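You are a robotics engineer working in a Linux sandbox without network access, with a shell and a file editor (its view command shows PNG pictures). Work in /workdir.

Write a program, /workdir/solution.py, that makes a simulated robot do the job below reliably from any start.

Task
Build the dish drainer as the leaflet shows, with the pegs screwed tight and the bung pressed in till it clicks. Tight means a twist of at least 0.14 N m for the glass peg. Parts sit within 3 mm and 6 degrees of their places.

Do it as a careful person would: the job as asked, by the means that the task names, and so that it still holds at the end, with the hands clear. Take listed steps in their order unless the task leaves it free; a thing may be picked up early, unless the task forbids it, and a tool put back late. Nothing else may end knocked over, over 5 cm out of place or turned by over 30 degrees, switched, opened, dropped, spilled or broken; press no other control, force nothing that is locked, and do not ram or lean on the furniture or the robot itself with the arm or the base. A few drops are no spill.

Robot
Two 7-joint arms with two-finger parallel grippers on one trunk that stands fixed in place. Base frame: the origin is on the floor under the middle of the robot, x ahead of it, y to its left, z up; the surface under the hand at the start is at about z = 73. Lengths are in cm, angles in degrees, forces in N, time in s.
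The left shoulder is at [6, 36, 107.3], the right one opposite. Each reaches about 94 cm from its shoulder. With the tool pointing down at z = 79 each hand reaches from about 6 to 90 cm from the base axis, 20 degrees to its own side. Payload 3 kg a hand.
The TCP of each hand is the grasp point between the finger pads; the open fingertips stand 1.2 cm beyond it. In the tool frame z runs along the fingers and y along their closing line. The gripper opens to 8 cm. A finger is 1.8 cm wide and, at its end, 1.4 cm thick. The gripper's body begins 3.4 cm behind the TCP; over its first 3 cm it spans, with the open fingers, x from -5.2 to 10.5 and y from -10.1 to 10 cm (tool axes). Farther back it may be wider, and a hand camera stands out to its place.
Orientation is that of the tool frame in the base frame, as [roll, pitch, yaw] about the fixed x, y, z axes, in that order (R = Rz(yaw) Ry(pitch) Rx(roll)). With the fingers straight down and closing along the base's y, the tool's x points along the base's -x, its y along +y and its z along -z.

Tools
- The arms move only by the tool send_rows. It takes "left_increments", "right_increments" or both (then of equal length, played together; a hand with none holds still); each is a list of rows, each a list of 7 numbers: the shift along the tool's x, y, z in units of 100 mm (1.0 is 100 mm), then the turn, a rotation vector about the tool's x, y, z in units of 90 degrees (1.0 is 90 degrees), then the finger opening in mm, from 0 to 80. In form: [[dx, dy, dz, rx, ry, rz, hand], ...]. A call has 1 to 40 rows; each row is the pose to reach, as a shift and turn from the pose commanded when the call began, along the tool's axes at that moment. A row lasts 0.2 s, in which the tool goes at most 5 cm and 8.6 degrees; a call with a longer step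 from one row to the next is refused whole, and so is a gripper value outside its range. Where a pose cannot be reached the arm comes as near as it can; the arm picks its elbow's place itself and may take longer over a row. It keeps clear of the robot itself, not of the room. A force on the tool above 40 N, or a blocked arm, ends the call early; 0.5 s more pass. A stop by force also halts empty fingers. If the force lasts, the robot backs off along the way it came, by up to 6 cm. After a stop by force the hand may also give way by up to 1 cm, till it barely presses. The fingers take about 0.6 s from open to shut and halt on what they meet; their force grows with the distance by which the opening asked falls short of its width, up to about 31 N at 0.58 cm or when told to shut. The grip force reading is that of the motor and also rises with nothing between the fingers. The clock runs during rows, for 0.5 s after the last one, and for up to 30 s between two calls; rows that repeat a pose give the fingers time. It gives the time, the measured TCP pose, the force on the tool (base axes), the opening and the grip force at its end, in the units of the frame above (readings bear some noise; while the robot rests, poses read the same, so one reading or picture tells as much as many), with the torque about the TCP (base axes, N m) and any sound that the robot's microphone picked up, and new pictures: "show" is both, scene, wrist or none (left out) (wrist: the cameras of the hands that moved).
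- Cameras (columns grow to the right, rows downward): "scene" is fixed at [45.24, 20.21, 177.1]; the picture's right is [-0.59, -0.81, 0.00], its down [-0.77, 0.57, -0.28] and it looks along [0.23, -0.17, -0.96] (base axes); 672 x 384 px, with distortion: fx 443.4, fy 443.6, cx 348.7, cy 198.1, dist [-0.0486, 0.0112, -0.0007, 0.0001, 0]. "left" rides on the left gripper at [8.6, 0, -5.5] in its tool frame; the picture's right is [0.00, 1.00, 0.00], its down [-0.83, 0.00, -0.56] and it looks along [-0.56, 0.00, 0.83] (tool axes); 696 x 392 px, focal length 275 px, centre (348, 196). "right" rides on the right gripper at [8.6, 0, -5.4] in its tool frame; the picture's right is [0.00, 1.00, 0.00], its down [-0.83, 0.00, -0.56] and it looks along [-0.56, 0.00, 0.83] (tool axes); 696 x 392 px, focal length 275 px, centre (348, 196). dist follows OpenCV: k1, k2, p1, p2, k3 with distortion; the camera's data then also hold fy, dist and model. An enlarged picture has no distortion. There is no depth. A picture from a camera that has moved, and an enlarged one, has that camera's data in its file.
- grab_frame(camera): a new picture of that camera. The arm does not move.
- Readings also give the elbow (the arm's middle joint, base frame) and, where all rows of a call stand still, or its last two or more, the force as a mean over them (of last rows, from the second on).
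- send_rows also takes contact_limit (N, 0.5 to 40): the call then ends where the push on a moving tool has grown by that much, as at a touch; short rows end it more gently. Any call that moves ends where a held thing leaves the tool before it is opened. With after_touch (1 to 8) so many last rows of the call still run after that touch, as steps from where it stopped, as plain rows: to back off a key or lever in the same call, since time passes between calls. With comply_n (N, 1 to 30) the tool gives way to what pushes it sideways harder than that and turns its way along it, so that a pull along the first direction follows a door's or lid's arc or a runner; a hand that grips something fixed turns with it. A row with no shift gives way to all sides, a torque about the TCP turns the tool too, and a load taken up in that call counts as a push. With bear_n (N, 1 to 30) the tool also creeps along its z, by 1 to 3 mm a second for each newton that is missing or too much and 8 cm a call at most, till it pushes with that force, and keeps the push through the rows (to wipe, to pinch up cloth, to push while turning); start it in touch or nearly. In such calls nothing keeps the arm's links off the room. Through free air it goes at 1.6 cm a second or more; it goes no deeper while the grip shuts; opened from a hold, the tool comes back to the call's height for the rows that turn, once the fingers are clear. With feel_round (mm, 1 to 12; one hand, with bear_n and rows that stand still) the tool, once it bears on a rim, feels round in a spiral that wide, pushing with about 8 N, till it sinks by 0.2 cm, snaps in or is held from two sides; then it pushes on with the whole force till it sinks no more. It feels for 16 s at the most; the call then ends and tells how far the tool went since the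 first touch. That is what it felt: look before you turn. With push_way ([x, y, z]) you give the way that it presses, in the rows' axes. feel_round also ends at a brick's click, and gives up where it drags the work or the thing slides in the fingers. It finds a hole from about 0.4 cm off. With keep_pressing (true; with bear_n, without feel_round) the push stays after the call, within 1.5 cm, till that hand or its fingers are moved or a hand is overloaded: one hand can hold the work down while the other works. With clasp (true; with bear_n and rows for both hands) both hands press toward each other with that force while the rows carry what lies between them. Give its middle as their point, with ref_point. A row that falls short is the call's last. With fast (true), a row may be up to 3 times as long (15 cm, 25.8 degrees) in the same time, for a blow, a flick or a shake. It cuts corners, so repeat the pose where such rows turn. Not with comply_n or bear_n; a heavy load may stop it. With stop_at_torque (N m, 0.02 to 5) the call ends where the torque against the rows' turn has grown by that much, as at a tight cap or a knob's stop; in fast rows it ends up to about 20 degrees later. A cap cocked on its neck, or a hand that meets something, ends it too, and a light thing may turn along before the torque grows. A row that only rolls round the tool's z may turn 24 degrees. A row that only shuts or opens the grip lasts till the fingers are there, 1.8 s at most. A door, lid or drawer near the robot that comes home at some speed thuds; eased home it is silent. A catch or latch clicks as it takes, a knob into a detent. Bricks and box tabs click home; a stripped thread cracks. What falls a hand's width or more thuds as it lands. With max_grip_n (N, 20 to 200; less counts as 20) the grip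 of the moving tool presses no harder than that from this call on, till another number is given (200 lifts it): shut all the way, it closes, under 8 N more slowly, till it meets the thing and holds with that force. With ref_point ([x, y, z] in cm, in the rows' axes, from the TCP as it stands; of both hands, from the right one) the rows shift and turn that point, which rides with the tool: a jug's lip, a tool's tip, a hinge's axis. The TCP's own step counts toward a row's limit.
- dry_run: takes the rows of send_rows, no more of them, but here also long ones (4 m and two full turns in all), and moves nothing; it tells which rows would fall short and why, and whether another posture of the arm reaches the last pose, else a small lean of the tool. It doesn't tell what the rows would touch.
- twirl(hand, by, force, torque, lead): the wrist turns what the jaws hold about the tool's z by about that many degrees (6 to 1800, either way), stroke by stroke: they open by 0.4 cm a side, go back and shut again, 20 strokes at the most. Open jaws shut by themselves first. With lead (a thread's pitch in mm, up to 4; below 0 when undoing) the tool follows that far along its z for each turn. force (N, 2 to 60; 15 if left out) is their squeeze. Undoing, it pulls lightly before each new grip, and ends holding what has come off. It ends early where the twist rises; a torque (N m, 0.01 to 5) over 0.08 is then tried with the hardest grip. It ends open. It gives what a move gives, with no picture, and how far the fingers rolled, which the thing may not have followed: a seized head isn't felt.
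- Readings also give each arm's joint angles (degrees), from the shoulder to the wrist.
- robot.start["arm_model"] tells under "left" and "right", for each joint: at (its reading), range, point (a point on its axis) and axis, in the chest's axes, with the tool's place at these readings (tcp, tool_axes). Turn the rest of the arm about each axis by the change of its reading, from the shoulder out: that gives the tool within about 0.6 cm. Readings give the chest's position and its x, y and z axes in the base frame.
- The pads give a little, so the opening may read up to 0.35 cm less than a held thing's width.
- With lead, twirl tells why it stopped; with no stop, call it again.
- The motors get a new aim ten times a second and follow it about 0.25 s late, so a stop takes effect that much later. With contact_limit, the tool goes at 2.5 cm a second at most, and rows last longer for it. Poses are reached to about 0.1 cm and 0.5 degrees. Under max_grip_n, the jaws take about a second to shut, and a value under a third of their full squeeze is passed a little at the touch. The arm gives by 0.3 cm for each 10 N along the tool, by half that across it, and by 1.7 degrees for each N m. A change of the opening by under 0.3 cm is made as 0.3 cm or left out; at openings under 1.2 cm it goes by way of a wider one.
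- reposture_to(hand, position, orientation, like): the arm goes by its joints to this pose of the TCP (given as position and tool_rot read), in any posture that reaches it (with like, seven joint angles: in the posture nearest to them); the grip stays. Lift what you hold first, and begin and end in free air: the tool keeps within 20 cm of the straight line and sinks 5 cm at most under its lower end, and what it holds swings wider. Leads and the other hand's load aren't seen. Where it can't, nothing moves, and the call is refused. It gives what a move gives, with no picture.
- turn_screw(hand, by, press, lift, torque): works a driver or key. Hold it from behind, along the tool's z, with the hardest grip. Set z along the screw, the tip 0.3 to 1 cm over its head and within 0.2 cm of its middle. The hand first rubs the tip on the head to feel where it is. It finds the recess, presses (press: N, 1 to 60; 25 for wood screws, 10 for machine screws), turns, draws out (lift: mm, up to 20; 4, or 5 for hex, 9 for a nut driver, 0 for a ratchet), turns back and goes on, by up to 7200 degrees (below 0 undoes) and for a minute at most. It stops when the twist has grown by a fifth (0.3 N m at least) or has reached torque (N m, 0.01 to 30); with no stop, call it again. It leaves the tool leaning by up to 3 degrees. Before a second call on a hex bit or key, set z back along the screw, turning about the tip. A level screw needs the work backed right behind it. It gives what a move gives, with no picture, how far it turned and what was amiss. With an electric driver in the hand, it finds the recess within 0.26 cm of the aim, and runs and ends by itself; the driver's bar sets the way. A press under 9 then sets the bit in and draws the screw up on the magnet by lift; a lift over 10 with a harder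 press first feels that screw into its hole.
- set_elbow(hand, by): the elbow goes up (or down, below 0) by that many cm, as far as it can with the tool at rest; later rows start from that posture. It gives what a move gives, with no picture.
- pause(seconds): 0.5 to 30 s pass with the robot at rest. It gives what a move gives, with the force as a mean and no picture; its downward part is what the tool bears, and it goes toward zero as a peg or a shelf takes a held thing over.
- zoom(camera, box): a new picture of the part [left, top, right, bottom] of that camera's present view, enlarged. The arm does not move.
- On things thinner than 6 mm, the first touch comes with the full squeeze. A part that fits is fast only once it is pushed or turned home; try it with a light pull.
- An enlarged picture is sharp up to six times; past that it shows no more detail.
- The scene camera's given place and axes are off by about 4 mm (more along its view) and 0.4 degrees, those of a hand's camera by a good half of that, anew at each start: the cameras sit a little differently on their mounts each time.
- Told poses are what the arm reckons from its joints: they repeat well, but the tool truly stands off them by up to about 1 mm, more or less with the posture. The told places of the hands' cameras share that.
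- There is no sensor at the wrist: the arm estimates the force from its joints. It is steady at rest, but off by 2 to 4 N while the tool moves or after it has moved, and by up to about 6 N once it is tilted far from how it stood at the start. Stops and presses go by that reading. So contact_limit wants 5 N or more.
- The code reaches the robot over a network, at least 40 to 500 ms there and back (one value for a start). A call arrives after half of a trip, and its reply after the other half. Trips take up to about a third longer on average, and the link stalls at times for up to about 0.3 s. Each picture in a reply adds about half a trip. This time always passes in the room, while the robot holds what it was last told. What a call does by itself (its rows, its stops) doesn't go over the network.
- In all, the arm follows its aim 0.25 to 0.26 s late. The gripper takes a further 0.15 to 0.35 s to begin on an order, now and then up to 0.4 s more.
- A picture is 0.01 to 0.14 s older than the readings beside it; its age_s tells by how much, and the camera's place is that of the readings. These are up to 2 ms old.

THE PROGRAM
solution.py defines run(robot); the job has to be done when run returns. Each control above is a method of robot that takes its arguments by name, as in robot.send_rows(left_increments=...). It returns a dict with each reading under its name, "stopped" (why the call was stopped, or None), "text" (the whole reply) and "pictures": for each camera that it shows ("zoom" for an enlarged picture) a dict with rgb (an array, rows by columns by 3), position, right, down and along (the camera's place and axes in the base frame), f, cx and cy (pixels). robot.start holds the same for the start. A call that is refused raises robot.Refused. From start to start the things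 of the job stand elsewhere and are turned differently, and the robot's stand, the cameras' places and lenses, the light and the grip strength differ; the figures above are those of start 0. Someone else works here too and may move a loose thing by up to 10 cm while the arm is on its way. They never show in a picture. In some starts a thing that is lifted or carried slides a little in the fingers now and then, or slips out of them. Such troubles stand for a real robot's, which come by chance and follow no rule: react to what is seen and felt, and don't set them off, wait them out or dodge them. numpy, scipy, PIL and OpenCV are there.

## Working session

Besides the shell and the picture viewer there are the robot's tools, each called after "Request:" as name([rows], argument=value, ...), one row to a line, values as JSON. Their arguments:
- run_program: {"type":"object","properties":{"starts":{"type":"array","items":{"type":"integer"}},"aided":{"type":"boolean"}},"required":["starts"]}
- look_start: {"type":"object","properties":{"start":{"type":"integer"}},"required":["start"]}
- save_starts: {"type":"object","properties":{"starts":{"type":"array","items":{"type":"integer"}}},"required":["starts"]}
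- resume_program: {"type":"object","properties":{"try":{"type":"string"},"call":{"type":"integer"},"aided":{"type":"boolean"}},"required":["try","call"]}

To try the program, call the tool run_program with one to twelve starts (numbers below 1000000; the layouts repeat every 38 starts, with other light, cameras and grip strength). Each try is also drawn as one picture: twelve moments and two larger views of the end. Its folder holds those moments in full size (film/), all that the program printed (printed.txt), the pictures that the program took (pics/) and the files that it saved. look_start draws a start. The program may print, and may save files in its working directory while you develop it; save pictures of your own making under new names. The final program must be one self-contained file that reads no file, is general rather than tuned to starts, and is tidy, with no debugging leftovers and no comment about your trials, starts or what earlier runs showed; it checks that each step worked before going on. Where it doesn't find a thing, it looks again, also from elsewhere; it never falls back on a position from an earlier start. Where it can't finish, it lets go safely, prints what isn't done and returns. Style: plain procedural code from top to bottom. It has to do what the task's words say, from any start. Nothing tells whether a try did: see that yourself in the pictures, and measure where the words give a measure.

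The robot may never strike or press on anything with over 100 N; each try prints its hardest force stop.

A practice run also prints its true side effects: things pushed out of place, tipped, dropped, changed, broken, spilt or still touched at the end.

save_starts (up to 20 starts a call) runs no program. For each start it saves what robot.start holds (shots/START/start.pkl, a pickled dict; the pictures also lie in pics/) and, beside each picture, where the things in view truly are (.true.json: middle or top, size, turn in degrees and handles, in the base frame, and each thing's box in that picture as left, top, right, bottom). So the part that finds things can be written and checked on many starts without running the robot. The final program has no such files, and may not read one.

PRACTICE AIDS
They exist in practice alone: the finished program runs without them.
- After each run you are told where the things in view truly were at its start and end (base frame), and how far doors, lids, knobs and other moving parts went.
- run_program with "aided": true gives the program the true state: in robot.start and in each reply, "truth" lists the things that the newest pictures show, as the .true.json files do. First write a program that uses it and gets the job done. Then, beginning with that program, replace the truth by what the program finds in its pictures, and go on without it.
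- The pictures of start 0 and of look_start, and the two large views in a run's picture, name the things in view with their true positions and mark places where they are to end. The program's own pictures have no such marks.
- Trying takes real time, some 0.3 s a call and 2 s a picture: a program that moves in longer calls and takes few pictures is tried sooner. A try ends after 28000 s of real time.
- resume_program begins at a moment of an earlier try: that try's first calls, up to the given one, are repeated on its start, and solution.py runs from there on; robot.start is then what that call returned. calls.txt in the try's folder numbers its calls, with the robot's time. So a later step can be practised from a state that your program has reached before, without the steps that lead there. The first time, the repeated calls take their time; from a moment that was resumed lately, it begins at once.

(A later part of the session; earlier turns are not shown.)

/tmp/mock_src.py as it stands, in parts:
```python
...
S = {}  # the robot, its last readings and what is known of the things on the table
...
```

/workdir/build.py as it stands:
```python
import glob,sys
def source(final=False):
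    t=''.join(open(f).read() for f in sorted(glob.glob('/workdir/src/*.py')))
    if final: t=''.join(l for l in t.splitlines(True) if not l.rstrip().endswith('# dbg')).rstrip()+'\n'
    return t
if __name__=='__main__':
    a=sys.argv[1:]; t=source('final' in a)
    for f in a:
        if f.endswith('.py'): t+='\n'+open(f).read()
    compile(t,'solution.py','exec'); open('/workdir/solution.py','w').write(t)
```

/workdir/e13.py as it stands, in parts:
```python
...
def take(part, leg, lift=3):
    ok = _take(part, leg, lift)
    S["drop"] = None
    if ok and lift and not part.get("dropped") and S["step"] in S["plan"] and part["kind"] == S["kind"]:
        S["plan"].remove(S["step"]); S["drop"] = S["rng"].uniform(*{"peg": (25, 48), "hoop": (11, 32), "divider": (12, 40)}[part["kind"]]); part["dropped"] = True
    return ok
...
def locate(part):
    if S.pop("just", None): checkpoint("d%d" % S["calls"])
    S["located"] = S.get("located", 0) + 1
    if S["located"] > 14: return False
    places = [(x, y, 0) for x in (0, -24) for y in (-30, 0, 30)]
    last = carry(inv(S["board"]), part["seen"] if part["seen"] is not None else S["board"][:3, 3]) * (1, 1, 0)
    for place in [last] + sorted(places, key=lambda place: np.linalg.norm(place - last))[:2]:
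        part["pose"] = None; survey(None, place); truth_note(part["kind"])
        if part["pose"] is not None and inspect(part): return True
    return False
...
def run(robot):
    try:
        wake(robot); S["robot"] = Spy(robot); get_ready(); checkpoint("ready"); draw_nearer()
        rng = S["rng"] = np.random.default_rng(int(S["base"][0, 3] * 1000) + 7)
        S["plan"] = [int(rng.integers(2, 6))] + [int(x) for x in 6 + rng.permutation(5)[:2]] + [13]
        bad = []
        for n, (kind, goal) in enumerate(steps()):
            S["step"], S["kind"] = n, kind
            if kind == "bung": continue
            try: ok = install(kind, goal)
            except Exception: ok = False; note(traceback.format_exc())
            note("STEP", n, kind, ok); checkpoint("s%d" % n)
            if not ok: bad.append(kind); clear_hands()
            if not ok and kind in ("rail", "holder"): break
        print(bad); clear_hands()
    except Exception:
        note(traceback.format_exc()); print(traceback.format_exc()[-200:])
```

Request:
run_program(starts=[20,21,22,23,24,25,26,27,28,29,30,31])

```text
start 20: the program ran to its end; ended at 1086 s after 335 calls; force stops 0; side effects: none; picture: runs/019_start20/film.png
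truly, at the start (base frame, cm): beech rail middle [67.5, -22.7, 75.0], turned 0.0 degrees; beech rail middle [69.0, -29.4, 75.0], turned 169.0 degrees; plate hoop middle [74.5, 32.9, 78.8], turned -90.0 degrees; plate hoop middle [74.5, 29.7, 78.8], turned -90.0 degrees; plate hoop middle [74.5, 26.5, 78.8], turned -90.0 degrees; plate hoop middle [74.5, 23.3, 78.8], turned -90.0 degrees; plate hoop middle [74.5, 20.1, 78.8], turned -90.0 degrees; cutlery holder middle [52.9, 31.9, 78.5], turned -157.0 degrees; cutlery divider middle [59.2, 21.3, 79.2], turned -90.0 degrees; glass peg middle [56.0, -35.0, 78.3], turned 90.0 degrees; glass peg middle [61.8, -35.0, 78.3], turned 90.0 degrees; glass peg middle [67.6, -35.0, 78.3], turned 90.0 degrees; glass peg middle [73.4, -35.0, 78.3], turned 90.0 degrees; drain bung middle [57.8, -39.2, 75.1], turned 81.0 degrees; grey parts board middle [67.5, -1.5, 74.8], turned -90.0 degrees; drainer base middle [66.5, -1.5, 76.2], turned -90.0 degrees
truly, at the end (base frame, cm): beech rail middle [71.4, 2.4, 76.6], turned 90.0 degrees; beech rail middle [60.4, 2.4, 76.6], turned -90.0 degrees; plate hoop middle [65.9, -4.0, 80.6], turned -90.0 degrees; plate hoop middle [65.9, -0.7, 80.6], turned -90.0 degrees; plate hoop middle [65.9, 2.5, 80.6], turned -90.0 degrees; plate hoop middle [65.9, 8.8, 80.6], turned -90.0 degrees; plate hoop middle [65.9, 5.6, 80.6], turned -90.0 degrees; cutlery holder middle [68.8, -13.0, 79.1], turned 90.0 degrees; cutlery divider middle [68.8, -12.9, 80.2], turned -90.0 degrees; glass peg middle [71.4, 12.7, 81.9], turned 137.0 degrees; glass peg middle [60.5, -7.9, 81.9], turned 98.0 degrees; glass peg middle [60.4, 12.7, 81.9], turned -17.0 degrees; glass peg middle [71.5, -7.9, 81.9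], turned 113.0 degrees; drain bung middle [60.2, -13.3, 75.9], turned 24.0 degrees
The dish drainer is built.

start 21: the program ran to its end; ended at 1185 s after 416 calls; force stops 0; side effects: none; picture: runs/019_start21/film.png
truly, at the start (base frame, cm): beech rail middle [77.5, -12.7, 75.0], turned 0.0 degrees; beech rail middle [77.5, -18.5, 75.0], turned 0.0 degrees; plate hoop middle [84.5, 42.9, 78.8], turned -90.0 degrees; plate hoop middle [84.5, 39.7, 78.8], turned -90.0 degrees; plate hoop middle [84.5, 36.5, 78.8], turned -90.0 degrees; plate hoop middle [84.5, 33.3, 78.8], turned -90.0 degrees; plate hoop middle [84.5, 30.1, 78.8], turned -90.0 degrees; cutlery holder middle [69.7, 48.5, 78.2], turned 46.0 degrees; cutlery divider middle [69.2, 31.3, 79.2], turned -90.0 degrees; glass peg middle [66.0, -25.0, 78.3], turned 90.0 degrees; glass peg middle [71.8, -25.0, 78.3], turned 90.0 degrees; glass peg middle [77.6, -25.0, 78.3], turned 90.0 degrees; glass peg middle [83.4, -25.0, 78.3], turned 90.0 degrees; drain bung middle [88.8, -29.3, 75.1], turned -88.0 degrees; bottle pump middle [65.0, 82.0, 79.6], turned 0.0 degrees; palm brush middle [73.0, 82.5, 77.4], turned 90.0 degrees
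truly, at the end (base frame, cm): beech rail middle [77.5, 12.2, 76.6], turned 90.0 degrees; beech rail middle [66.6, 12.0, 76.6], turned 90.0 degrees; plate hoop middle [72.1, 18.6, 80.6], turned -89.0 degrees; plate hoop middle [72.0, 15.3, 80.6], turned -90.0 degrees; plate hoop middle [72.0, 12.2, 80.6], turned -89.0 degrees; plate hoop middle [72.1, 9.0, 80.6], turned -89.0 degrees; plate hoop middle [72.1, 5.7, 80.6], turned -90.0 degrees; cutlery holder middle [74.9, -3.3, 79.1], turned 91.0 degrees; cutlery divider middle [74.9, -3.4, 80.2], turned -89.0 degrees; glass peg middle [66.6, 1.8, 81.9], turned 102.0 degrees; glass peg middle [77.5, 22.5, 81.9], turned 127.0 degrees; glass peg middle [77.6, 1.9, 81.9], turned 95.0 degrees; glass peg middle [66.5, 22.4, 81.9], turned 124.0 degrees; drain bung middle [66.4, -3.6, 75.9], turned 21.0 degrees; bottle pump middle [65.0, 82.0, 79.6], turned 0.0 degrees; palm brush middle [73.0, 82.5, 77.4], turned 90.0 degrees
The dish drainer is built.

start 22: the program ran to its end; ended at 1194 s after 390 calls; force stops 0; side effects: none; picture: runs/019_start22/film.png
truly, at the start (base frame, cm): beech rail middle [62.9, -11.9, 75.0], turned -178.0 degrees; beech rail middle [73.1, -18.9, 75.0], turned -167.0 degrees; plate hoop middle [74.5, 42.9, 78.8], turned -90.0 degrees; plate hoop middle [74.5, 39.7, 78.8], turned -90.0 degrees; plate hoop middle [74.5, 36.5, 78.8], turned -90.0 degrees; plate hoop middle [74.5, 33.3, 78.8], turned -90.0 degrees; plate hoop middle [74.5, 30.1, 78.8], turned -90.0 degrees; cutlery holder middle [61.1, 40.8, 78.5], turned 44.0 degrees; cutlery divider middle [59.2, 31.3, 79.2], turned -90.0 degrees; glass peg middle [56.0, -25.0, 78.3], turned 90.0 degrees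; glass peg middle [61.8, -25.0, 78.3], turned 90.0 degrees; glass peg middle [67.6, -25.0, 78.3], turned 90.0 degrees; glass peg middle [73.4, -25.0, 78.3], turned 90.0 degrees; drain bung middle [79.2, -31.2, 74.2], turned 5.0 degrees; drainer base middle [66.5, 8.5, 76.2], turned -90.0 degrees; grey parts board middle [67.5, 8.5, 74.8], turned -90.0 degrees
truly, at the end (base frame, cm): beech rail middle [71.6, 11.6, 76.6], turned 89.0 degrees; beech rail middle [60.6, 11.9, 76.6], turned -91.0 degrees; plate hoop middle [66.1, 15.0, 80.6], turned -91.0 degrees; plate hoop middle [66.1, 11.8, 80.6], turned -91.0 degrees; plate hoop middle [65.9, 5.4, 80.6], turned -91.0 degrees; plate hoop middle [66.0, 8.6, 80.6], turned -91.0 degrees; plate hoop middle [66.2, 18.2, 80.6], turned -91.0 degrees; cutlery holder middle [68.6, -3.8, 79.1], turned 89.0 degrees; cutlery divider middle [68.6, -3.8, 80.2], turned -91.0 degrees; glass peg middle [60.8, 22.2, 81.9], turned 120.0 degrees; glass peg middle [71.8, 21.9, 81.9], turned 119.0 degrees; glass peg middle [71.4, 1.3, 81.9], turned 91.0 degrees; glass peg middle [60.4, 1.6, 81.9], turned 81.0 degrees; drain bung middle [60.0, -3.8, 75.9], turned -146.0 degrees; palm brush middle [63.0, 82.5, 77.4], turned 90.0 degrees
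The dish drainer is built.

start 23: the program ran to its end; ended at 1071 s after 322 calls; force stops 0; side effects: none; picture: runs/019_start23/film.png
truly, at the start (base frame, cm): beech rail middle [67.5, -17.7, 75.0], turned 0.0 degrees; beech rail middle [67.5, -23.5, 75.0], turned 0.0 degrees; plate hoop middle [74.5, 37.9, 78.8], turned -90.0 degrees; plate hoop middle [74.5, 34.7, 78.8], turned -90.0 degrees; plate hoop middle [74.5, 31.5, 78.8], turned -90.0 degrees; plate hoop middle [74.5, 28.3, 78.8], turned -90.0 degrees; plate hoop middle [74.5, 25.1, 78.8], turned -90.0 degrees; cutlery holder middle [59.9, 38.7, 78.5], turned -117.0 degrees; cutlery divider middle [59.2, 26.3, 79.2], turned -90.0 degrees; glass peg middle [56.0, -30.0, 78.3], turned 90.0 degrees; glass peg middle [61.8, -30.0, 78.3], turned 90.0 degrees; glass peg middle [67.6, -30.0, 78.3], turned 90.0 degrees; glass peg middle [73.4, -30.0, 78.3], turned 90.0 degrees; drain bung middle [80.9, -33.5, 75.1], turned -155.0 degrees; drainer base middle [66.5, 3.5, 76.2], turned -90.0 degrees; grey parts board middle [67.5, 3.5, 74.8], turned -90.0 degrees
truly, at the end (base frame, cm): beech rail middle [71.5, 7.5, 76.6], turned 90.0 degrees; beech rail middle [60.5, 7.5, 76.6], turned 91.0 degrees; plate hoop middle [66.0, 4.3, 80.6], turned -90.0 degrees; plate hoop middle [66.0, 1.1, 80.6], turned -89.0 degrees; plate hoop middle [65.9, 7.5, 80.6], turned -90.0 degrees; plate hoop middle [65.9, 10.7, 80.6], turned -90.0 degrees; plate hoop middle [65.9, 13.9, 80.6], turned -90.0 degrees; cutlery holder middle [68.9, -8.0, 79.1], turned -89.0 degrees; cutlery divider middle [68.9, -8.0, 80.2], turned -89.0 degrees; glass peg middle [71.4, 17.9, 81.9], turned 120.0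 degrees; glass peg middle [60.4, 17.8, 81.9], turned 109.0 degrees; glass peg middle [60.5, -2.8, 81.9], turned 99.0 degrees; glass peg middle [71.5, -2.7, 81.9], turned 92.0 degrees; drain bung middle [60.2, -8.2, 75.9], turned 171.0 degrees; bottle pump middle [55.1, 77.0, 79.6], turned 0.0 degrees; palm brush middle [63.0, 77.5, 77.4], turned 90.0 degrees
The dish drainer is built.

start 24: the program ran to its end; ended at 1037 s after 346 calls; force stops 0; side effects: none; picture: runs/019_start24/film.png
truly, at the start (base frame, cm): beech rail middle [67.5, -27.7, 75.0], turned 0.0 degrees; beech rail middle [67.5, -33.5, 75.0], turned 0.0 degrees; plate hoop middle [74.5, 27.9, 78.8], turned -90.0 degrees; plate hoop middle [74.5, 24.7, 78.8], turned -90.0 degrees; plate hoop middle [74.5, 21.5, 78.8], turned -90.0 degrees; plate hoop middle [74.5, 18.3, 78.8], turned -90.0 degrees; plate hoop middle [74.5, 15.1, 78.8], turned -90.0 degrees; cutlery holder middle [57.1, 25.2, 78.5], turned -173.0 degrees; cutlery divider middle [59.2, 16.3, 79.2], turned -90.0 degrees; glass peg middle [56.0, -40.0, 78.3], turned 90.0 degrees; glass peg middle [61.8, -40.0, 78.3], turned 90.0 degrees; glass peg middle [67.6, -40.0, 78.3], turned 90.0 degrees; glass peg middle [73.4, -40.0, 78.3], turned 90.0 degrees; drain bung middle [77.7, -43.5, 75.1], turned 9.0 degrees; bottle pump middle [55.1, 67.0, 79.6], turned 0.0 degrees; palm brush middle [63.0, 67.5, 77.4], turned 90.0 degrees
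truly, at the end (base frame, cm): beech rail middle [71.5, -2.8, 76.6], turned 90.0 degrees; beech rail middle [60.5, -2.9, 76.6], turned 90.0 degrees; plate hoop middle [66.0, -9.2, 80.6], turned -90.0 degrees; plate hoop middle [66.0, -6.0, 80.6], turned -90.0 degrees; plate hoop middle [66.0, 0.4, 80.6], turned -90.0 degrees; plate hoop middle [66.0, 3.6, 80.6], turned -90.0 degrees; plate hoop middle [66.0, -2.8, 80.6], turned -89.0 degrees; cutlery holder middle [68.8, -18.2, 79.1], turned 90.0 degrees; cutlery divider middle [68.8, -18.2, 80.2], turned -90.0 degrees; glass peg middle [60.5, 7.5, 81.9], turned 125.0 degrees; glass peg middle [60.6, -13.1, 81.9], turned 112.0 degrees; glass peg middle [71.6, -13.1, 81.9], turned 94.0 degrees; glass peg middle [71.5, 7.5, 81.9], turned 113.0 degrees; drain bung middle [60.3, -18.5, 75.9], turned -76.0 degrees; bottle pump middle [55.1, 67.0, 79.6], turned 0.0 degrees; palm brush middle [63.0, 67.5, 77.4], turned 90.0 degrees
The dish drainer is built.

start 25: the program ran to its end; ended at 1118 s after 383 calls; force stops 0; side effects: none; picture: runs/019_start25/film.png
truly, at the start (base frame, cm): beech rail middle [67.5, -12.7, 75.0], turned 0.0 degrees; beech rail middle [67.5, -18.5, 75.0], turned 0.0 degrees; plate hoop middle [74.5, 42.9, 78.8], turned -90.0 degrees; plate hoop middle [74.5, 39.7, 78.8], turned -90.0 degrees; plate hoop middle [74.5, 36.5, 78.8], turned -90.0 degrees; plate hoop middle [74.5, 33.3, 78.8], turned -90.0 degrees; plate hoop middle [74.5, 30.1, 78.8], turned -90.0 degrees; cutlery holder middle [61.7, 45.8, 78.5], turned 141.0 degrees; cutlery divider middle [59.2, 31.3, 79.2], turned -90.0 degrees; glass peg middle [56.0, -25.0, 78.3], turned 90.0 degrees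; glass peg middle [61.8, -25.0, 78.3], turned 90.0 degrees; glass peg middle [67.6, -25.0, 78.3], turned 90.0 degrees; glass peg middle [73.4, -25.0, 78.3], turned 90.0 degrees; drain bung middle [69.3, -33.4, 74.1], turned 123.0 degrees; bottle pump middle [55.0, 82.0, 79.6], turned 0.0 degrees; palm brush middle [63.0, 82.5, 77.4], turned 90.0 degrees
truly, at the end (base frame, cm): beech rail middle [72.6, 12.6, 76.6], turned -93.0 degrees; beech rail middle [61.6, 13.1, 76.6], turned 87.0 degrees; plate hoop middle [67.1, 12.9, 80.6], turned -93.0 degrees; plate hoop middle [66.9, 9.7, 80.6], turned -93.0 degrees; plate hoop middle [66.7, 6.5, 80.6], turned -92.0 degrees; plate hoop middle [67.2, 16.1, 80.6], turned -93.0 degrees; plate hoop middle [67.4, 19.3, 80.6], turned -93.0 degrees; cutlery holder middle [69.1, -2.7, 79.1], turned 87.0 degrees; cutlery divider middle [69.0, -2.7, 80.2], turned -93.0 degrees; glass peg middle [73.0, 22.9, 81.9], turned 111.0 degrees; glass peg middle [62.0, 23.4, 81.9], turned 126.0 degrees; glass peg middle [72.1, 2.3, 81.9], turned 89.0 degrees; glass peg middle [61.1, 2.8, 81.9], turned 97.0 degrees; drain bung middle [60.5, -2.5, 75.9], turned -132.0 degrees; bottle pump middle [55.0, 82.0, 79.6], turned 0.0 degrees; palm brush middle [63.0, 82.5, 77.4], turned 90.0 degrees
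The dish drainer is built.

start 26: the program ran to its end; ended at 1276 s after 393 calls; force stops 0; side effects: none; picture: runs/019_start26/film.png
truly, at the start (base frame, cm): beech rail middle [72.5, -17.7, 75.0], turned 0.0 degrees; beech rail middle [69.6, -23.0, 75.0], turned -8.0 degrees; plate hoop middle [79.5, 37.9, 78.8], turned -90.0 degrees; plate hoop middle [79.5, 34.7, 78.8], turned -90.0 degrees; plate hoop middle [79.5, 31.5, 78.8], turned -90.0 degrees; plate hoop middle [79.5, 28.3, 78.8], turned -90.0 degrees; plate hoop middle [79.5, 25.1, 78.8], turned -90.0 degrees; cutlery holder middle [61.5, 38.1, 78.5], turned 173.0 degrees; cutlery divider middle [64.2, 26.3, 79.2], turned -90.0 degrees; glass peg middle [61.0, -30.0, 78.3], turned 90.0 degrees; glass peg middle [66.8, -30.0, 78.3], turned 90.0 degrees; glass peg middle [72.6, -30.0, 78.3], turned 90.0 degrees; glass peg middle [78.4, -30.0, 78.3], turned 90.0 degrees; drain bung middle [84.8, -33.8, 75.1], turned -114.0 degrees; grey parts board middle [72.5, 3.5, 74.8], turned -90.0 degrees; drainer base middle [71.5, 3.5, 76.2], turned -90.0 degrees
truly, at the end (base frame, cm): beech rail middle [76.8, 7.1, 76.6], turned 90.0 degrees; beech rail middle [65.8, 7.1, 76.6], turned -90.0 degrees; plate hoop middle [71.2, 3.9, 80.6], turned -90.0 degrees; plate hoop middle [71.2, 0.7, 80.6], turned -90.0 degrees; plate hoop middle [71.2, 7.1, 80.6], turned -90.0 degrees; plate hoop middle [71.2, 13.5, 80.6], turned -90.0 degrees; plate hoop middle [71.3, 10.3, 80.6], turned -90.0 degrees; cutlery holder middle [74.1, -8.3, 79.1], turned -90.0 degrees; cutlery divider middle [74.2, -8.3, 80.2], turned 90.0 degrees; glass peg middle [76.8, 17.4, 81.9], turned 128.0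 degrees; glass peg middle [65.8, -3.2, 81.9], turned 99.0 degrees; glass peg middle [76.8, -3.2, 81.9], turned 98.0 degrees; glass peg middle [65.8, 17.4, 81.9], turned 131.0 degrees; drain bung middle [65.5, -8.6, 75.9], turned 42.0 degrees; palm brush middle [68.0, 77.5, 77.4], turned 90.0 degrees
The dish drainer is built.

start 27: the program ran to its end; ended at 1029 s after 333 calls; force stops 0; side effects: none; picture: runs/019_start27/film.png
truly, at the start (base frame, cm): beech rail middle [67.5, -22.7, 75.0], turned 0.0 degrees; beech rail middle [67.5, -28.5, 75.0], turned 0.0 degrees; plate hoop middle [74.5, 32.9, 78.8], turned -90.0 degrees; plate hoop middle [74.5, 29.7, 78.8], turned -90.0 degrees; plate hoop middle [74.5, 26.5, 78.8], turned -90.0 degrees; plate hoop middle [74.5, 23.3, 78.8], turned -90.0 degrees; plate hoop middle [74.5, 20.1, 78.8], turned -90.0 degrees; cutlery holder middle [61.5, 30.4, 78.5], turned 37.0 degrees; cutlery divider middle [59.2, 21.3, 79.2], turned -90.0 degrees; glass peg middle [56.0, -35.0, 78.3], turned 90.0 degrees; glass peg middle [61.8, -35.0, 78.3], turned 90.0 degrees; glass peg middle [67.6, -35.0, 78.3], turned 90.0 degrees; glass peg middle [73.4, -35.0, 78.3], turned 90.0 degrees; drain bung middle [78.3, -42.1, 74.2], turned 171.0 degrees; grey parts board middle [67.5, -1.5, 74.8], turned -90.0 degrees; drainer base middle [66.5, -1.5, 76.2], turned -90.0 degrees
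truly, at the end (base frame, cm): beech rail middle [72.0, 2.5, 76.6], turned 90.0 degrees; beech rail middle [61.0, 2.6, 76.6], turned 90.0 degrees; plate hoop middle [66.4, -3.9, 80.6], turned -91.0 degrees; plate hoop middle [66.4, -0.6, 80.6], turned -91.0 degrees; plate hoop middle [66.5, 2.5, 80.6], turned -90.0 degrees; plate hoop middle [66.5, 5.7, 80.6], turned -90.0 degrees; plate hoop middle [66.5, 8.9, 80.6], turned -90.0 degrees; cutlery holder middle [69.1, -13.0, 79.1], turned -90.0 degrees; cutlery divider middle [69.1, -13.0, 80.2], turned -90.0 degrees; glass peg middle [61.0, 12.8, 81.9], turned 8.0 degrees; glass peg middle [60.9, -7.8, 81.9], turned 105.0 degrees; glass peg middle [71.9, -7.8, 81.9], turned 98.0 degrees; glass peg middle [72.0, 12.8, 81.9], turned 139.0 degrees; drain bung middle [60.6, -13.1, 75.9], turned 21.0 degrees
The dish drainer is built.

start 28: the program ran to its end; ended at 1109 s after 389 calls; force stops 0; side effects: none; picture: runs/019_start28/film.png
truly, at the start (base frame, cm): beech rail middle [72.5, -17.7, 75.0], turned 0.0 degrees; beech rail middle [72.5, -23.5, 75.0], turned 0.0 degrees; plate hoop middle [79.5, 37.9, 78.8], turned -90.0 degrees; plate hoop middle [79.5, 34.7, 78.8], turned -90.0 degrees; plate hoop middle [79.5, 31.5, 78.8], turned -90.0 degrees; plate hoop middle [79.5, 28.3, 78.8], turned -90.0 degrees; plate hoop middle [79.5, 25.1, 78.8], turned -90.0 degrees; cutlery holder middle [65.8, 39.1, 78.5], turned -50.0 degrees; cutlery divider middle [64.2, 26.3, 79.2], turned -90.0 degrees; glass peg middle [61.0, -30.0, 78.3], turned 90.0 degrees; glass peg middle [66.8, -30.0, 78.3], turned 90.0 degrees; glass peg middle [72.6, -30.0, 78.3], turned 90.0 degrees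; glass peg middle [78.4, -30.0, 78.3], turned 90.0 degrees; drain bung middle [80.6, -38.2, 74.1], turned 10.0 degrees; drainer base middle [71.5, 3.5, 76.2], turned -90.0 degrees; grey parts board middle [72.5, 3.5, 74.8], turned -90.0 degrees
truly, at the end (base frame, cm): beech rail middle [77.0, 7.0, 76.6], turned 89.0 degrees; beech rail middle [66.0, 7.1, 76.6], turned 89.0 degrees; plate hoop middle [71.4, 3.9, 80.6], turned -91.0 degrees; plate hoop middle [71.4, 0.6, 80.6], turned -91.0 degrees; plate hoop middle [71.5, 7.0, 80.6], turned -91.0 degrees; plate hoop middle [71.6, 13.5, 80.6], turned -91.0 degrees; plate hoop middle [71.5, 10.2, 80.6], turned -91.0 degrees; cutlery holder middle [74.2, -8.4, 79.1], turned 89.0 degrees; cutlery divider middle [74.2, -8.3, 80.2], turned 89.0 degrees; glass peg middle [77.1, 17.3, 81.9], turned 117.0 degrees; glass peg middle [65.9, -3.2, 81.9], turned 93.0 degrees; glass peg middle [76.9, -3.3, 81.9], turned 99.0 degrees; glass peg middle [66.1, 17.4, 81.9], turned 123.0 degrees; drain bung middle [65.5, -8.6, 75.9], turned 152.0 degrees; palm brush middle [68.0, 77.5, 77.4], turned 90.0 degrees
The dish drainer is built.

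start 29: the program ran to its end; ended at 1084 s after 367 calls; force stops 0; side effects: none; picture: runs/019_start29/film.png
truly, at the start (base frame, cm): beech rail middle [67.9, -13.2, 75.0], turned -177.0 degrees; beech rail middle [79.4, -28.9, 75.0], turned -3.0 degrees; plate hoop middle [79.5, 42.9, 78.8], turned -90.0 degrees; plate hoop middle [79.5, 39.7, 78.8], turned -90.0 degrees; plate hoop middle [79.5, 36.5, 78.8], turned -90.0 degrees; plate hoop middle [79.5, 33.3, 78.8], turned -90.0 degrees; plate hoop middle [79.5, 30.1, 78.8], turned -90.0 degrees; cutlery holder middle [56.1, 40.3, 78.3], turned 32.0 degrees; cutlery divider middle [64.2, 31.3, 79.2], turned -90.0 degrees; glass peg middle [61.0, -25.0, 78.3], turned 90.0 degrees; glass peg middle [66.8, -25.0, 78.3], turned 90.0 degrees; glass peg middle [72.6, -25.0, 78.3], turned 90.0 degrees; glass peg middle [78.4, -25.0, 78.3], turned 90.0 degrees; drain bung middle [87.2, -17.5, 75.1], turned 29.0 degrees; drainer base middle [71.5, 8.5, 76.2], turned -90.0 degrees; grey parts board middle [72.5, 8.5, 74.8], turned -90.0 degrees
truly, at the end (base frame, cm): beech rail middle [76.4, 11.8, 76.6], turned -89.0 degrees; beech rail middle [65.4, 11.7, 76.6], turned 90.0 degrees; plate hoop middle [70.8, 11.8, 80.6], turned -90.0 degrees; plate hoop middle [70.9, 8.6, 80.6], turned -89.0 degrees; plate hoop middle [70.9, 5.4, 80.6], turned -90.0 degrees; plate hoop middle [70.8, 18.1, 80.6], turned -90.0 degrees; plate hoop middle [70.9, 15.0, 80.6], turned -90.0 degrees; cutlery holder middle [73.7, -3.7, 79.1], turned -90.0 degrees; cutlery divider middle [73.7, -3.7, 80.2], turned -90.0 degrees; glass peg middle [76.3, 22.1, 81.9], turned -88.0 degrees; glass peg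 middle [65.4, 1.4, 81.9], turned 89.0 degrees; glass peg middle [76.4, 1.5, 81.9], turned 129.0 degrees; glass peg middle [65.3, 22.0, 81.9], turned 135.0 degrees; drain bung middle [65.2, -4.0, 75.9], turned 152.0 degrees; palm brush middle [68.0, 82.5, 77.4], turned 90.0 degrees
The dish drainer is built.

start 30: the program ran to its end; ended at 1110 s after 369 calls; force stops 0; side effects: none; picture: runs/019_start30/film.png
truly, at the start (base frame, cm): beech rail middle [67.5, -22.7, 75.0], turned 0.0 degrees; beech rail middle [67.5, -28.5, 75.0], turned 0.0 degrees; plate hoop middle [74.5, 32.9, 78.8], turned -90.0 degrees; plate hoop middle [74.5, 29.7, 78.8], turned -90.0 degrees; plate hoop middle [74.5, 26.5, 78.8], turned -90.0 degrees; plate hoop middle [74.5, 23.3, 78.8], turned -90.0 degrees; plate hoop middle [74.5, 20.1, 78.8], turned -90.0 degrees; cutlery holder middle [61.3, 32.4, 78.5], turned 115.0 degrees; cutlery divider middle [59.2, 21.3, 79.2], turned -90.0 degrees; glass peg middle [56.0, -35.0, 78.3], turned 90.0 degrees; glass peg middle [61.8, -35.0, 78.3], turned 90.0 degrees; glass peg middle [67.6, -35.0, 78.3], turned 90.0 degrees; glass peg middle [73.4, -35.0, 78.3], turned 90.0 degrees; drain bung middle [81.7, -23.6, 75.1], turned -85.0 degrees; grey parts board middle [67.5, -1.5, 74.8], turned -90.0 degrees; drainer base middle [66.5, -1.5, 76.2], turned -90.0 degrees
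truly, at the end (base frame, cm): beech rail middle [72.1, 2.0, 76.6], turned 90.0 degrees; beech rail middle [61.1, 2.0, 76.6], turned 90.0 degrees; plate hoop middle [66.6, -4.3, 80.6], turned -90.0 degrees; plate hoop middle [66.7, -1.2, 80.6], turned -90.0 degrees; plate hoop middle [66.7, 2.1, 80.6], turned -90.0 degrees; plate hoop middle [66.7, 5.2, 80.6], turned -90.0 degrees; plate hoop middle [66.7, 8.4, 80.6], turned -90.0 degrees; cutlery holder middle [69.3, -13.4, 79.1], turned -90.0 degrees; cutlery divider middle [69.2, -13.4, 80.2], turned -90.0 degrees; glass peg middle [61.2, 12.3, 81.9], turned 113.0 degrees; glass peg middle [61.1, -8.3, 81.9], turned 98.0 degrees; glass peg middle [72.2, 12.3, 81.9], turned 141.0 degrees; glass peg middle [72.1, -8.3, 81.9], turned 101.0 degrees; drain bung middle [60.8, -13.7, 76.0], turned 75.0 degrees
The dish drainer is built.

start 31: the program ran to its end; ended at 1091 s after 337 calls; force stops 0; side effects: none; picture: runs/019_start31/film.png
truly, at the start (base frame, cm): beech rail middle [72.5, -17.7, 75.0], turned 0.0 degrees; beech rail middle [75.2, -21.7, 75.0], turned -2.0 degrees; plate hoop middle [79.5, 37.9, 78.8], turned -90.0 degrees; plate hoop middle [79.5, 34.7, 78.8], turned -90.0 degrees; plate hoop middle [79.5, 31.5, 78.8], turned -90.0 degrees; plate hoop middle [79.5, 28.3, 78.8], turned -90.0 degrees; plate hoop middle [79.5, 25.1, 78.8], turned -90.0 degrees; cutlery holder middle [62.0, 43.4, 78.2], turned -119.0 degrees; cutlery divider middle [64.2, 26.3, 79.2], turned -90.0 degrees; glass peg middle [61.0, -30.0, 78.3], turned 90.0 degrees; glass peg middle [66.8, -30.0, 78.3], turned 90.0 degrees; glass peg middle [72.6, -30.0, 78.3], turned 90.0 degrees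; glass peg middle [78.4, -30.0, 78.3], turned 90.0 degrees; drain bung middle [83.1, -32.7, 75.1], turned -153.0 degrees; drainer base middle [71.5, 3.5, 76.2], turned -90.0 degrees; grey parts board middle [72.5, 3.5, 74.8], turned -90.0 degrees
truly, at the end (base frame, cm): beech rail middle [76.6, 7.6, 76.6], turned -92.0 degrees; beech rail middle [65.7, 8.0, 76.6], turned 88.0 degrees; plate hoop middle [71.0, 4.6, 80.6], turned -92.0 degrees; plate hoop middle [70.9, 1.4, 80.6], turned -92.0 degrees; plate hoop middle [71.2, 7.8, 80.6], turned -92.0 degrees; plate hoop middle [71.3, 11.0, 80.6], turned -92.0 degrees; plate hoop middle [71.4, 14.2, 80.6], turned -92.0 degrees; cutlery holder middle [73.3, -7.8, 79.1], turned 88.0 degrees; cutlery divider middle [73.3, -7.8, 80.2], turned -92.0 degrees; glass peg middle [66.0, 18.2, 81.9], turned 123.0 degrees; glass peg middle [76.3, -2.7, 81.9], turned 85.0 degrees; glass peg middle [77.0, 17.8, 81.9], turned 130.0 degrees; glass peg middle [65.3, -2.3, 81.9], turned 97.0 degrees; drain bung middle [64.8, -7.7, 75.9], turned 104.0 degrees
The dish drainer is built.
```

```bash
cd /workdir; cp -r src /tmp/src_run019; ls runs/019_start30 | grep -vE "^d0|^cp_"; for s in 20 21 22 23 24 25 26 27 28 29 30 31; do f=runs/019_start$s/log.txt; echo "$s: tight $(grep -c 'torque asked' $f) twirls $(grep -c ' twirl ' $f) snap $(grep -c 'heard: snap' $f) other-heard $(grep -o 'heard: [a-z]*' $f | grep -v snap | sort | uniq -c | tr '\n' ' ') LOST $(grep -c LOST $f) wiggles $(grep -c wiggled $f) home $(grep -c 'pressed home' $f) clear $(grep -c 'clear way' $f) drag $(grep -c ' drag ' $f) legs $(grep -c ' leg ' $f) takes $(grep -c ' take ' $f)"; done; grep -h ' twirl ' runs/019_start30/log.txt | sed -E 's/.* twirl //' | cut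 -c1-300 | head -4
```

```text
calls.txt
film
film.png
log.txt
pics
printed.txt
solution.py
20: tight 4 twirls 8 snap 1 other-heard  LOST 1 wiggles 3 home 0 clear 1 drag 0 legs 16 takes 17
21: tight 4 twirls 8 snap 1 other-heard  LOST 0 wiggles 1 home 1 clear 1 drag 0 legs 18 takes 19
22: tight 4 twirls 8 snap 1 other-heard  LOST 0 wiggles 3 home 1 clear 0 drag 0 legs 19 takes 19
23: tight 4 twirls 8 snap 1 other-heard  LOST 0 wiggles 3 home 0 clear 0 drag 0 legs 16 takes 16
24: tight 2 twirls 8 snap 1 other-heard  LOST 2 wiggles 4 home 0 clear 0 drag 0 legs 17 takes 17
25: tight 4 twirls 8 snap 1 other-heard  LOST 1 wiggles 2 home 0 clear 0 drag 0 legs 19 takes 19
26: tight 3 twirls 8 snap 1 other-heard  LOST 3 wiggles 2 home 0 clear 0 drag 0 legs 20 takes 20
27: tight 3 twirls 8 snap 1 other-heard  LOST 0 wiggles 3 home 0 clear 0 drag 0 legs 16 takes 16
28: tight 4 twirls 8 snap 1 other-heard  LOST 1 wiggles 2 home 1 clear 1 drag 0 legs 19 takes 20
29: tight 4 twirls 8 snap 1 other-heard  LOST 0 wiggles 0 home 1 clear 0 drag 0 legs 19 takes 19
30: tight 4 twirls 8 snap 1 other-heard  LOST 0 wiggles 3 home 0 clear 0 drag 0 legs 18 takes 18
31: tight 4 twirls 8 snap 1 other-heard  LOST 0 wiggles 2 home 0 clear 0 drag 0 legs 18 takes 18
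fingers rolled: 1020.0 | strokes: 7
fingers rolled: 543.0 | strokes: 7 | stopped: the twist at the wrist rose to the torque asked for
fingers rolled: 1120.0 | strokes: 7
fingers rolled: 364.0 | strokes: 5 | stopped: the twist at the wrist rose to the torque asked for
```

View /workdir/runs/019_start30/film.png

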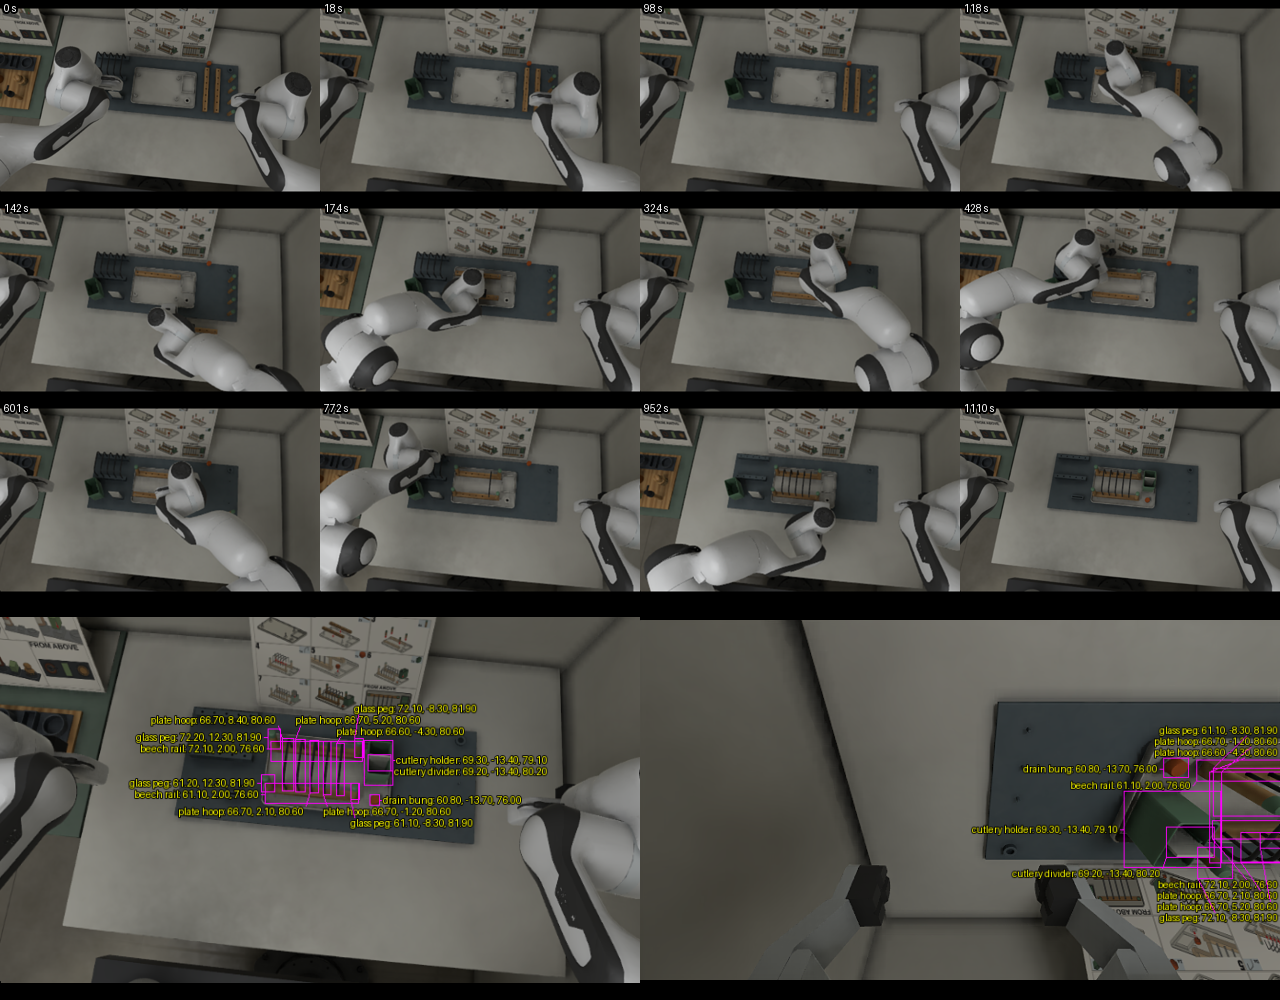

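```bash
cd /workdir; for s in 24 26 27; do grep -h ' twirl ' runs/019_start$s/log.txt | grep -v "torque asked" | grep stopped | sed -E 's/.* twirl //' | cut -c1-330; done; echo; for s in 20 24 25 26 28; do f=runs/019_start$s/log.txt; grep -B2 -A40 " LOST " $f | grep -E "LOST|held thing|find [a-z]+ [0-9.]+ \[| take " | sed -E 's/ +/ /g; s/\[ /[/g; s/ e \[.*\] w / w /; s/ q \[[^]]*\]//; s/\(.*//' | cut -c1-120 | sed "s#^#$s #"; done; echo; grep -h -A3 "insert bung" runs/019_start30/log.txt | sed -E 's/ +/ /g; s/ q \[[^]]*\]//' | cut -c1-260
```

```text
fingers rolled: 441.0 | strokes: 5 | stopped: it turns too hard, or the strokes slip, at about 0.24 N m
fingers rolled: 415.0 | strokes: 5 | stopped: it turns too hard, or the strokes slip, at about 0.23 N m
fingers rolled: 389.0 | strokes: 5 | stopped: it turns too hard, or the strokes slip, at about 0.24 N m
fingers rolled: 559.0 | strokes: 6 | stopped: it turns too hard, or the strokes slip, at about 0.23 N m

20 148.9 #63 r 17 [64.32 -27.36 85.08] y11 t0 w 0.0 stopped in row 4 
20 148.9 #63 LOST peg stopped in row 4 
20 150.5 #65 take rail right q1.00 [-0.03 -0.01 0.02 -0. -0.13 -0.01] [69.01 -29.39 73.98]
20 189.2 #87 find peg 1.58 [63.13 -33.01 74.91] [-0.91 0.42 0. ] yaw 65.2
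24 168.2 #80 l 9 [51.27 -5.13 81.94] y-90 t0 w 0.0 stopped in row 4 
24 168.2 #80 LOST rail stopped in row 4 
24 177.3 #87 find rail 1.90 [37.52 -6.28 74.03] [0. 0. 1.] yaw 94.3
24 190.2 #93 find rail 2.24 [37.53 -6.31 74.03] [-0. 0. 1.] yaw -85.9
24 204.0 #96 take rail left q0.99 [-0.21 -0.06 -0.02 0. 0.37 -0.06] [37.46 -6.11 73.01]
24 812.4 #219 l 4 [74.62 21.46 85.83] y-0 t1 w 0.0 stopped in row 4 
24 812.4 #219 LOST hoop stopped in row 4 
24 819.0 #225 find hoop 1.24 [74.48 21.25 78.7 ] [-0. 0. 1.] yaw -0.5
24 832.5 #232 find hoop 1.46 [74.52 21.35 78.74] [0. -0.04 1. ] yaw -0.2
24 842.9 #235 take hoop left q0.98 [0.17 0.23 -0.01 0.77 0.04 0.16] [74.53 15.27 74.34]
25 112.6 #50 r 19 [69.29 -10.43 82.59] y171 t14 w 0.0 stopped in row 4 
25 112.6 #50 LOST rail stopped in row 4 
25 122.1 #58 find rail 2.06 [68.52 -12.07 74.98] [0. 0. 1.] yaw -176.4
25 135.7 #65 find rail 2.07 [68.49 -12.1 74.98] [0. -0. 1.] yaw -176.4
25 149.1 #68 take rail left q0.99 [-0.08 0.05 0.02 -0.01 -0.12 0.04] [68.58 -12.14 74. ]
26 197.5 #77 r 9 [54. 11.46 88.91] y1 t30 w 0.0 stopped in row 6 
26 197.5 #77 LOST rail stopped in row 6 
26 208.4 #84 find rail 2.06 [43.38 12. 73.97] [-0. -0. 1.] yaw 178.6
26 224.9 #90 find rail 2.29 [43.37 12. 73.97] [-0. -0. 1.] yaw 178.6
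26 239.1 #93 take rail right q1.00 [0.06 0.01 0.01 -0. 0.01 -0.05] [43.31 11.99 72.98]
26 982.8 #260 l 9 [77.74 21.92 88.96] y0 t0 w 0.0 stopped in row 3 
26 982.8 #260 LOST hoop stopped in row 3 
26 991.2 #266 find hoop 1.44 [79.56 25.14 78.74] [-0. -0. 1.] yaw -179.9
26 1007.5 #273 find hoop 1.53 [79.55 25.13 78.8 ] [0. 0. 1.] yaw 0.1
26 1016.6 #275 take hoop left q0.95 [-0.04 0.06 -0.01 0.54 0.01 0.07] [79.51 25.19 74.53]
26 1024.3 #279 l 4 [79.6 25.14 85.86] y0 t1 w 0.0 stopped in row 4 
26 1024.3 #279 LOST hoop stopped in row 4 
26 1032.9 #285 find hoop 1.43 [79.61 25.13 78.76] [0. 0. 1.] yaw 179.9
26 1047.5 #291 find hoop 1.53 [79.62 25.13 78.76] [0. 0. 1.] yaw 0.1
26 1056.7 #293 take hoop left q0.93 [-0.02 -0.04 -0.01 0.04 0.03 -0.09] [79.59 25.1 74.5 ]
28 177.1 #88 r 4 [72.45 -23.48 78.69] y-0 t0 w 0.0 stopped in row 4 
28 177.1 #88 LOST rail stopped in row 4 
28 185.4 #95 find rail 2.01 [72.49 -23.48 74.97] [0. 0. 1.] yaw 179.8
28 200.6 #102 find rail 2.24 [72.52 -23.46 74.97] [0. 0. 1.] yaw 179.8
28 211.1 #104 take rail right q0.96 [-0. -0.04 0.02 0. 0.01 0.08] [72.52 -23.42 73.99]

1030.2 #325 insert bung short 0.69 of 0.8
1033.7 #326 r 19 [ 61.27 -14.09 77.13] y135 t38 e [ 0.01 -0.01 1.66] [0.1 0. 0. ] F [-2.3 1.2 0.9] T [ 0.07 -0.01 0.13] w 2.28 contact=27 heard: snap | stopped in row 15 (right hand): the force on the tool changed by as much as was asked; the commanded pose no
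1033.7 #326 insert pushed short 0.11 1
1034.8 #327 r 1 [ 61.28 -14.17 77.08] y135 t38 e [ 0.01 -0.08 -0.05] [0. 0. 0.] F [-1.9 1.4 -0.6] T [0.11 0.18 0.19] w 3.57 
```

```bash
cd /workdir; python3 - <<'EOF'
t=open('e13.py').read()
t=t.replace('''*{"peg": (25, 48), "hoop": (11, 32), "divider": (12, 40)}[part["kind"]]''','0, 13')
t=t.replace('''S["plan"] = [int(rng.integers(2, 6))] + [int(x) for x in 6 + rng.permutation(5)[:2]] + [13]''','''S["plan"] = [int(rng.integers(2, 6))] + [int(x) for x in 6 + rng.permutation(5)[:3]] + [11, 12, 13]''')
t=t.replace('''            if kind == "bung": continue\n''','')
t=t.replace('S["located"] > 14','S["located"] > 18')
t=t.replace('''if ok and lift and not part.get("dropped") and''','''if ok and lift and not part.get("dropped") and (part["kind"] != "holder" or S["step"] == 12) and''')
open('e14.py','w').write(t)
EOF
timeout 500 python3 mock.py 3 e14.py 2>&1 | tail -4; grep -cE "DROP [a-z]" /tmp/mock/log.txt; grep -E "Error|Traceback" /tmp/mock/log.txt | head -3; python3 build.py e14.py
```

```text
[]
sim 785 s, calls 441, cpu 36 s strained rows: 0
7
```

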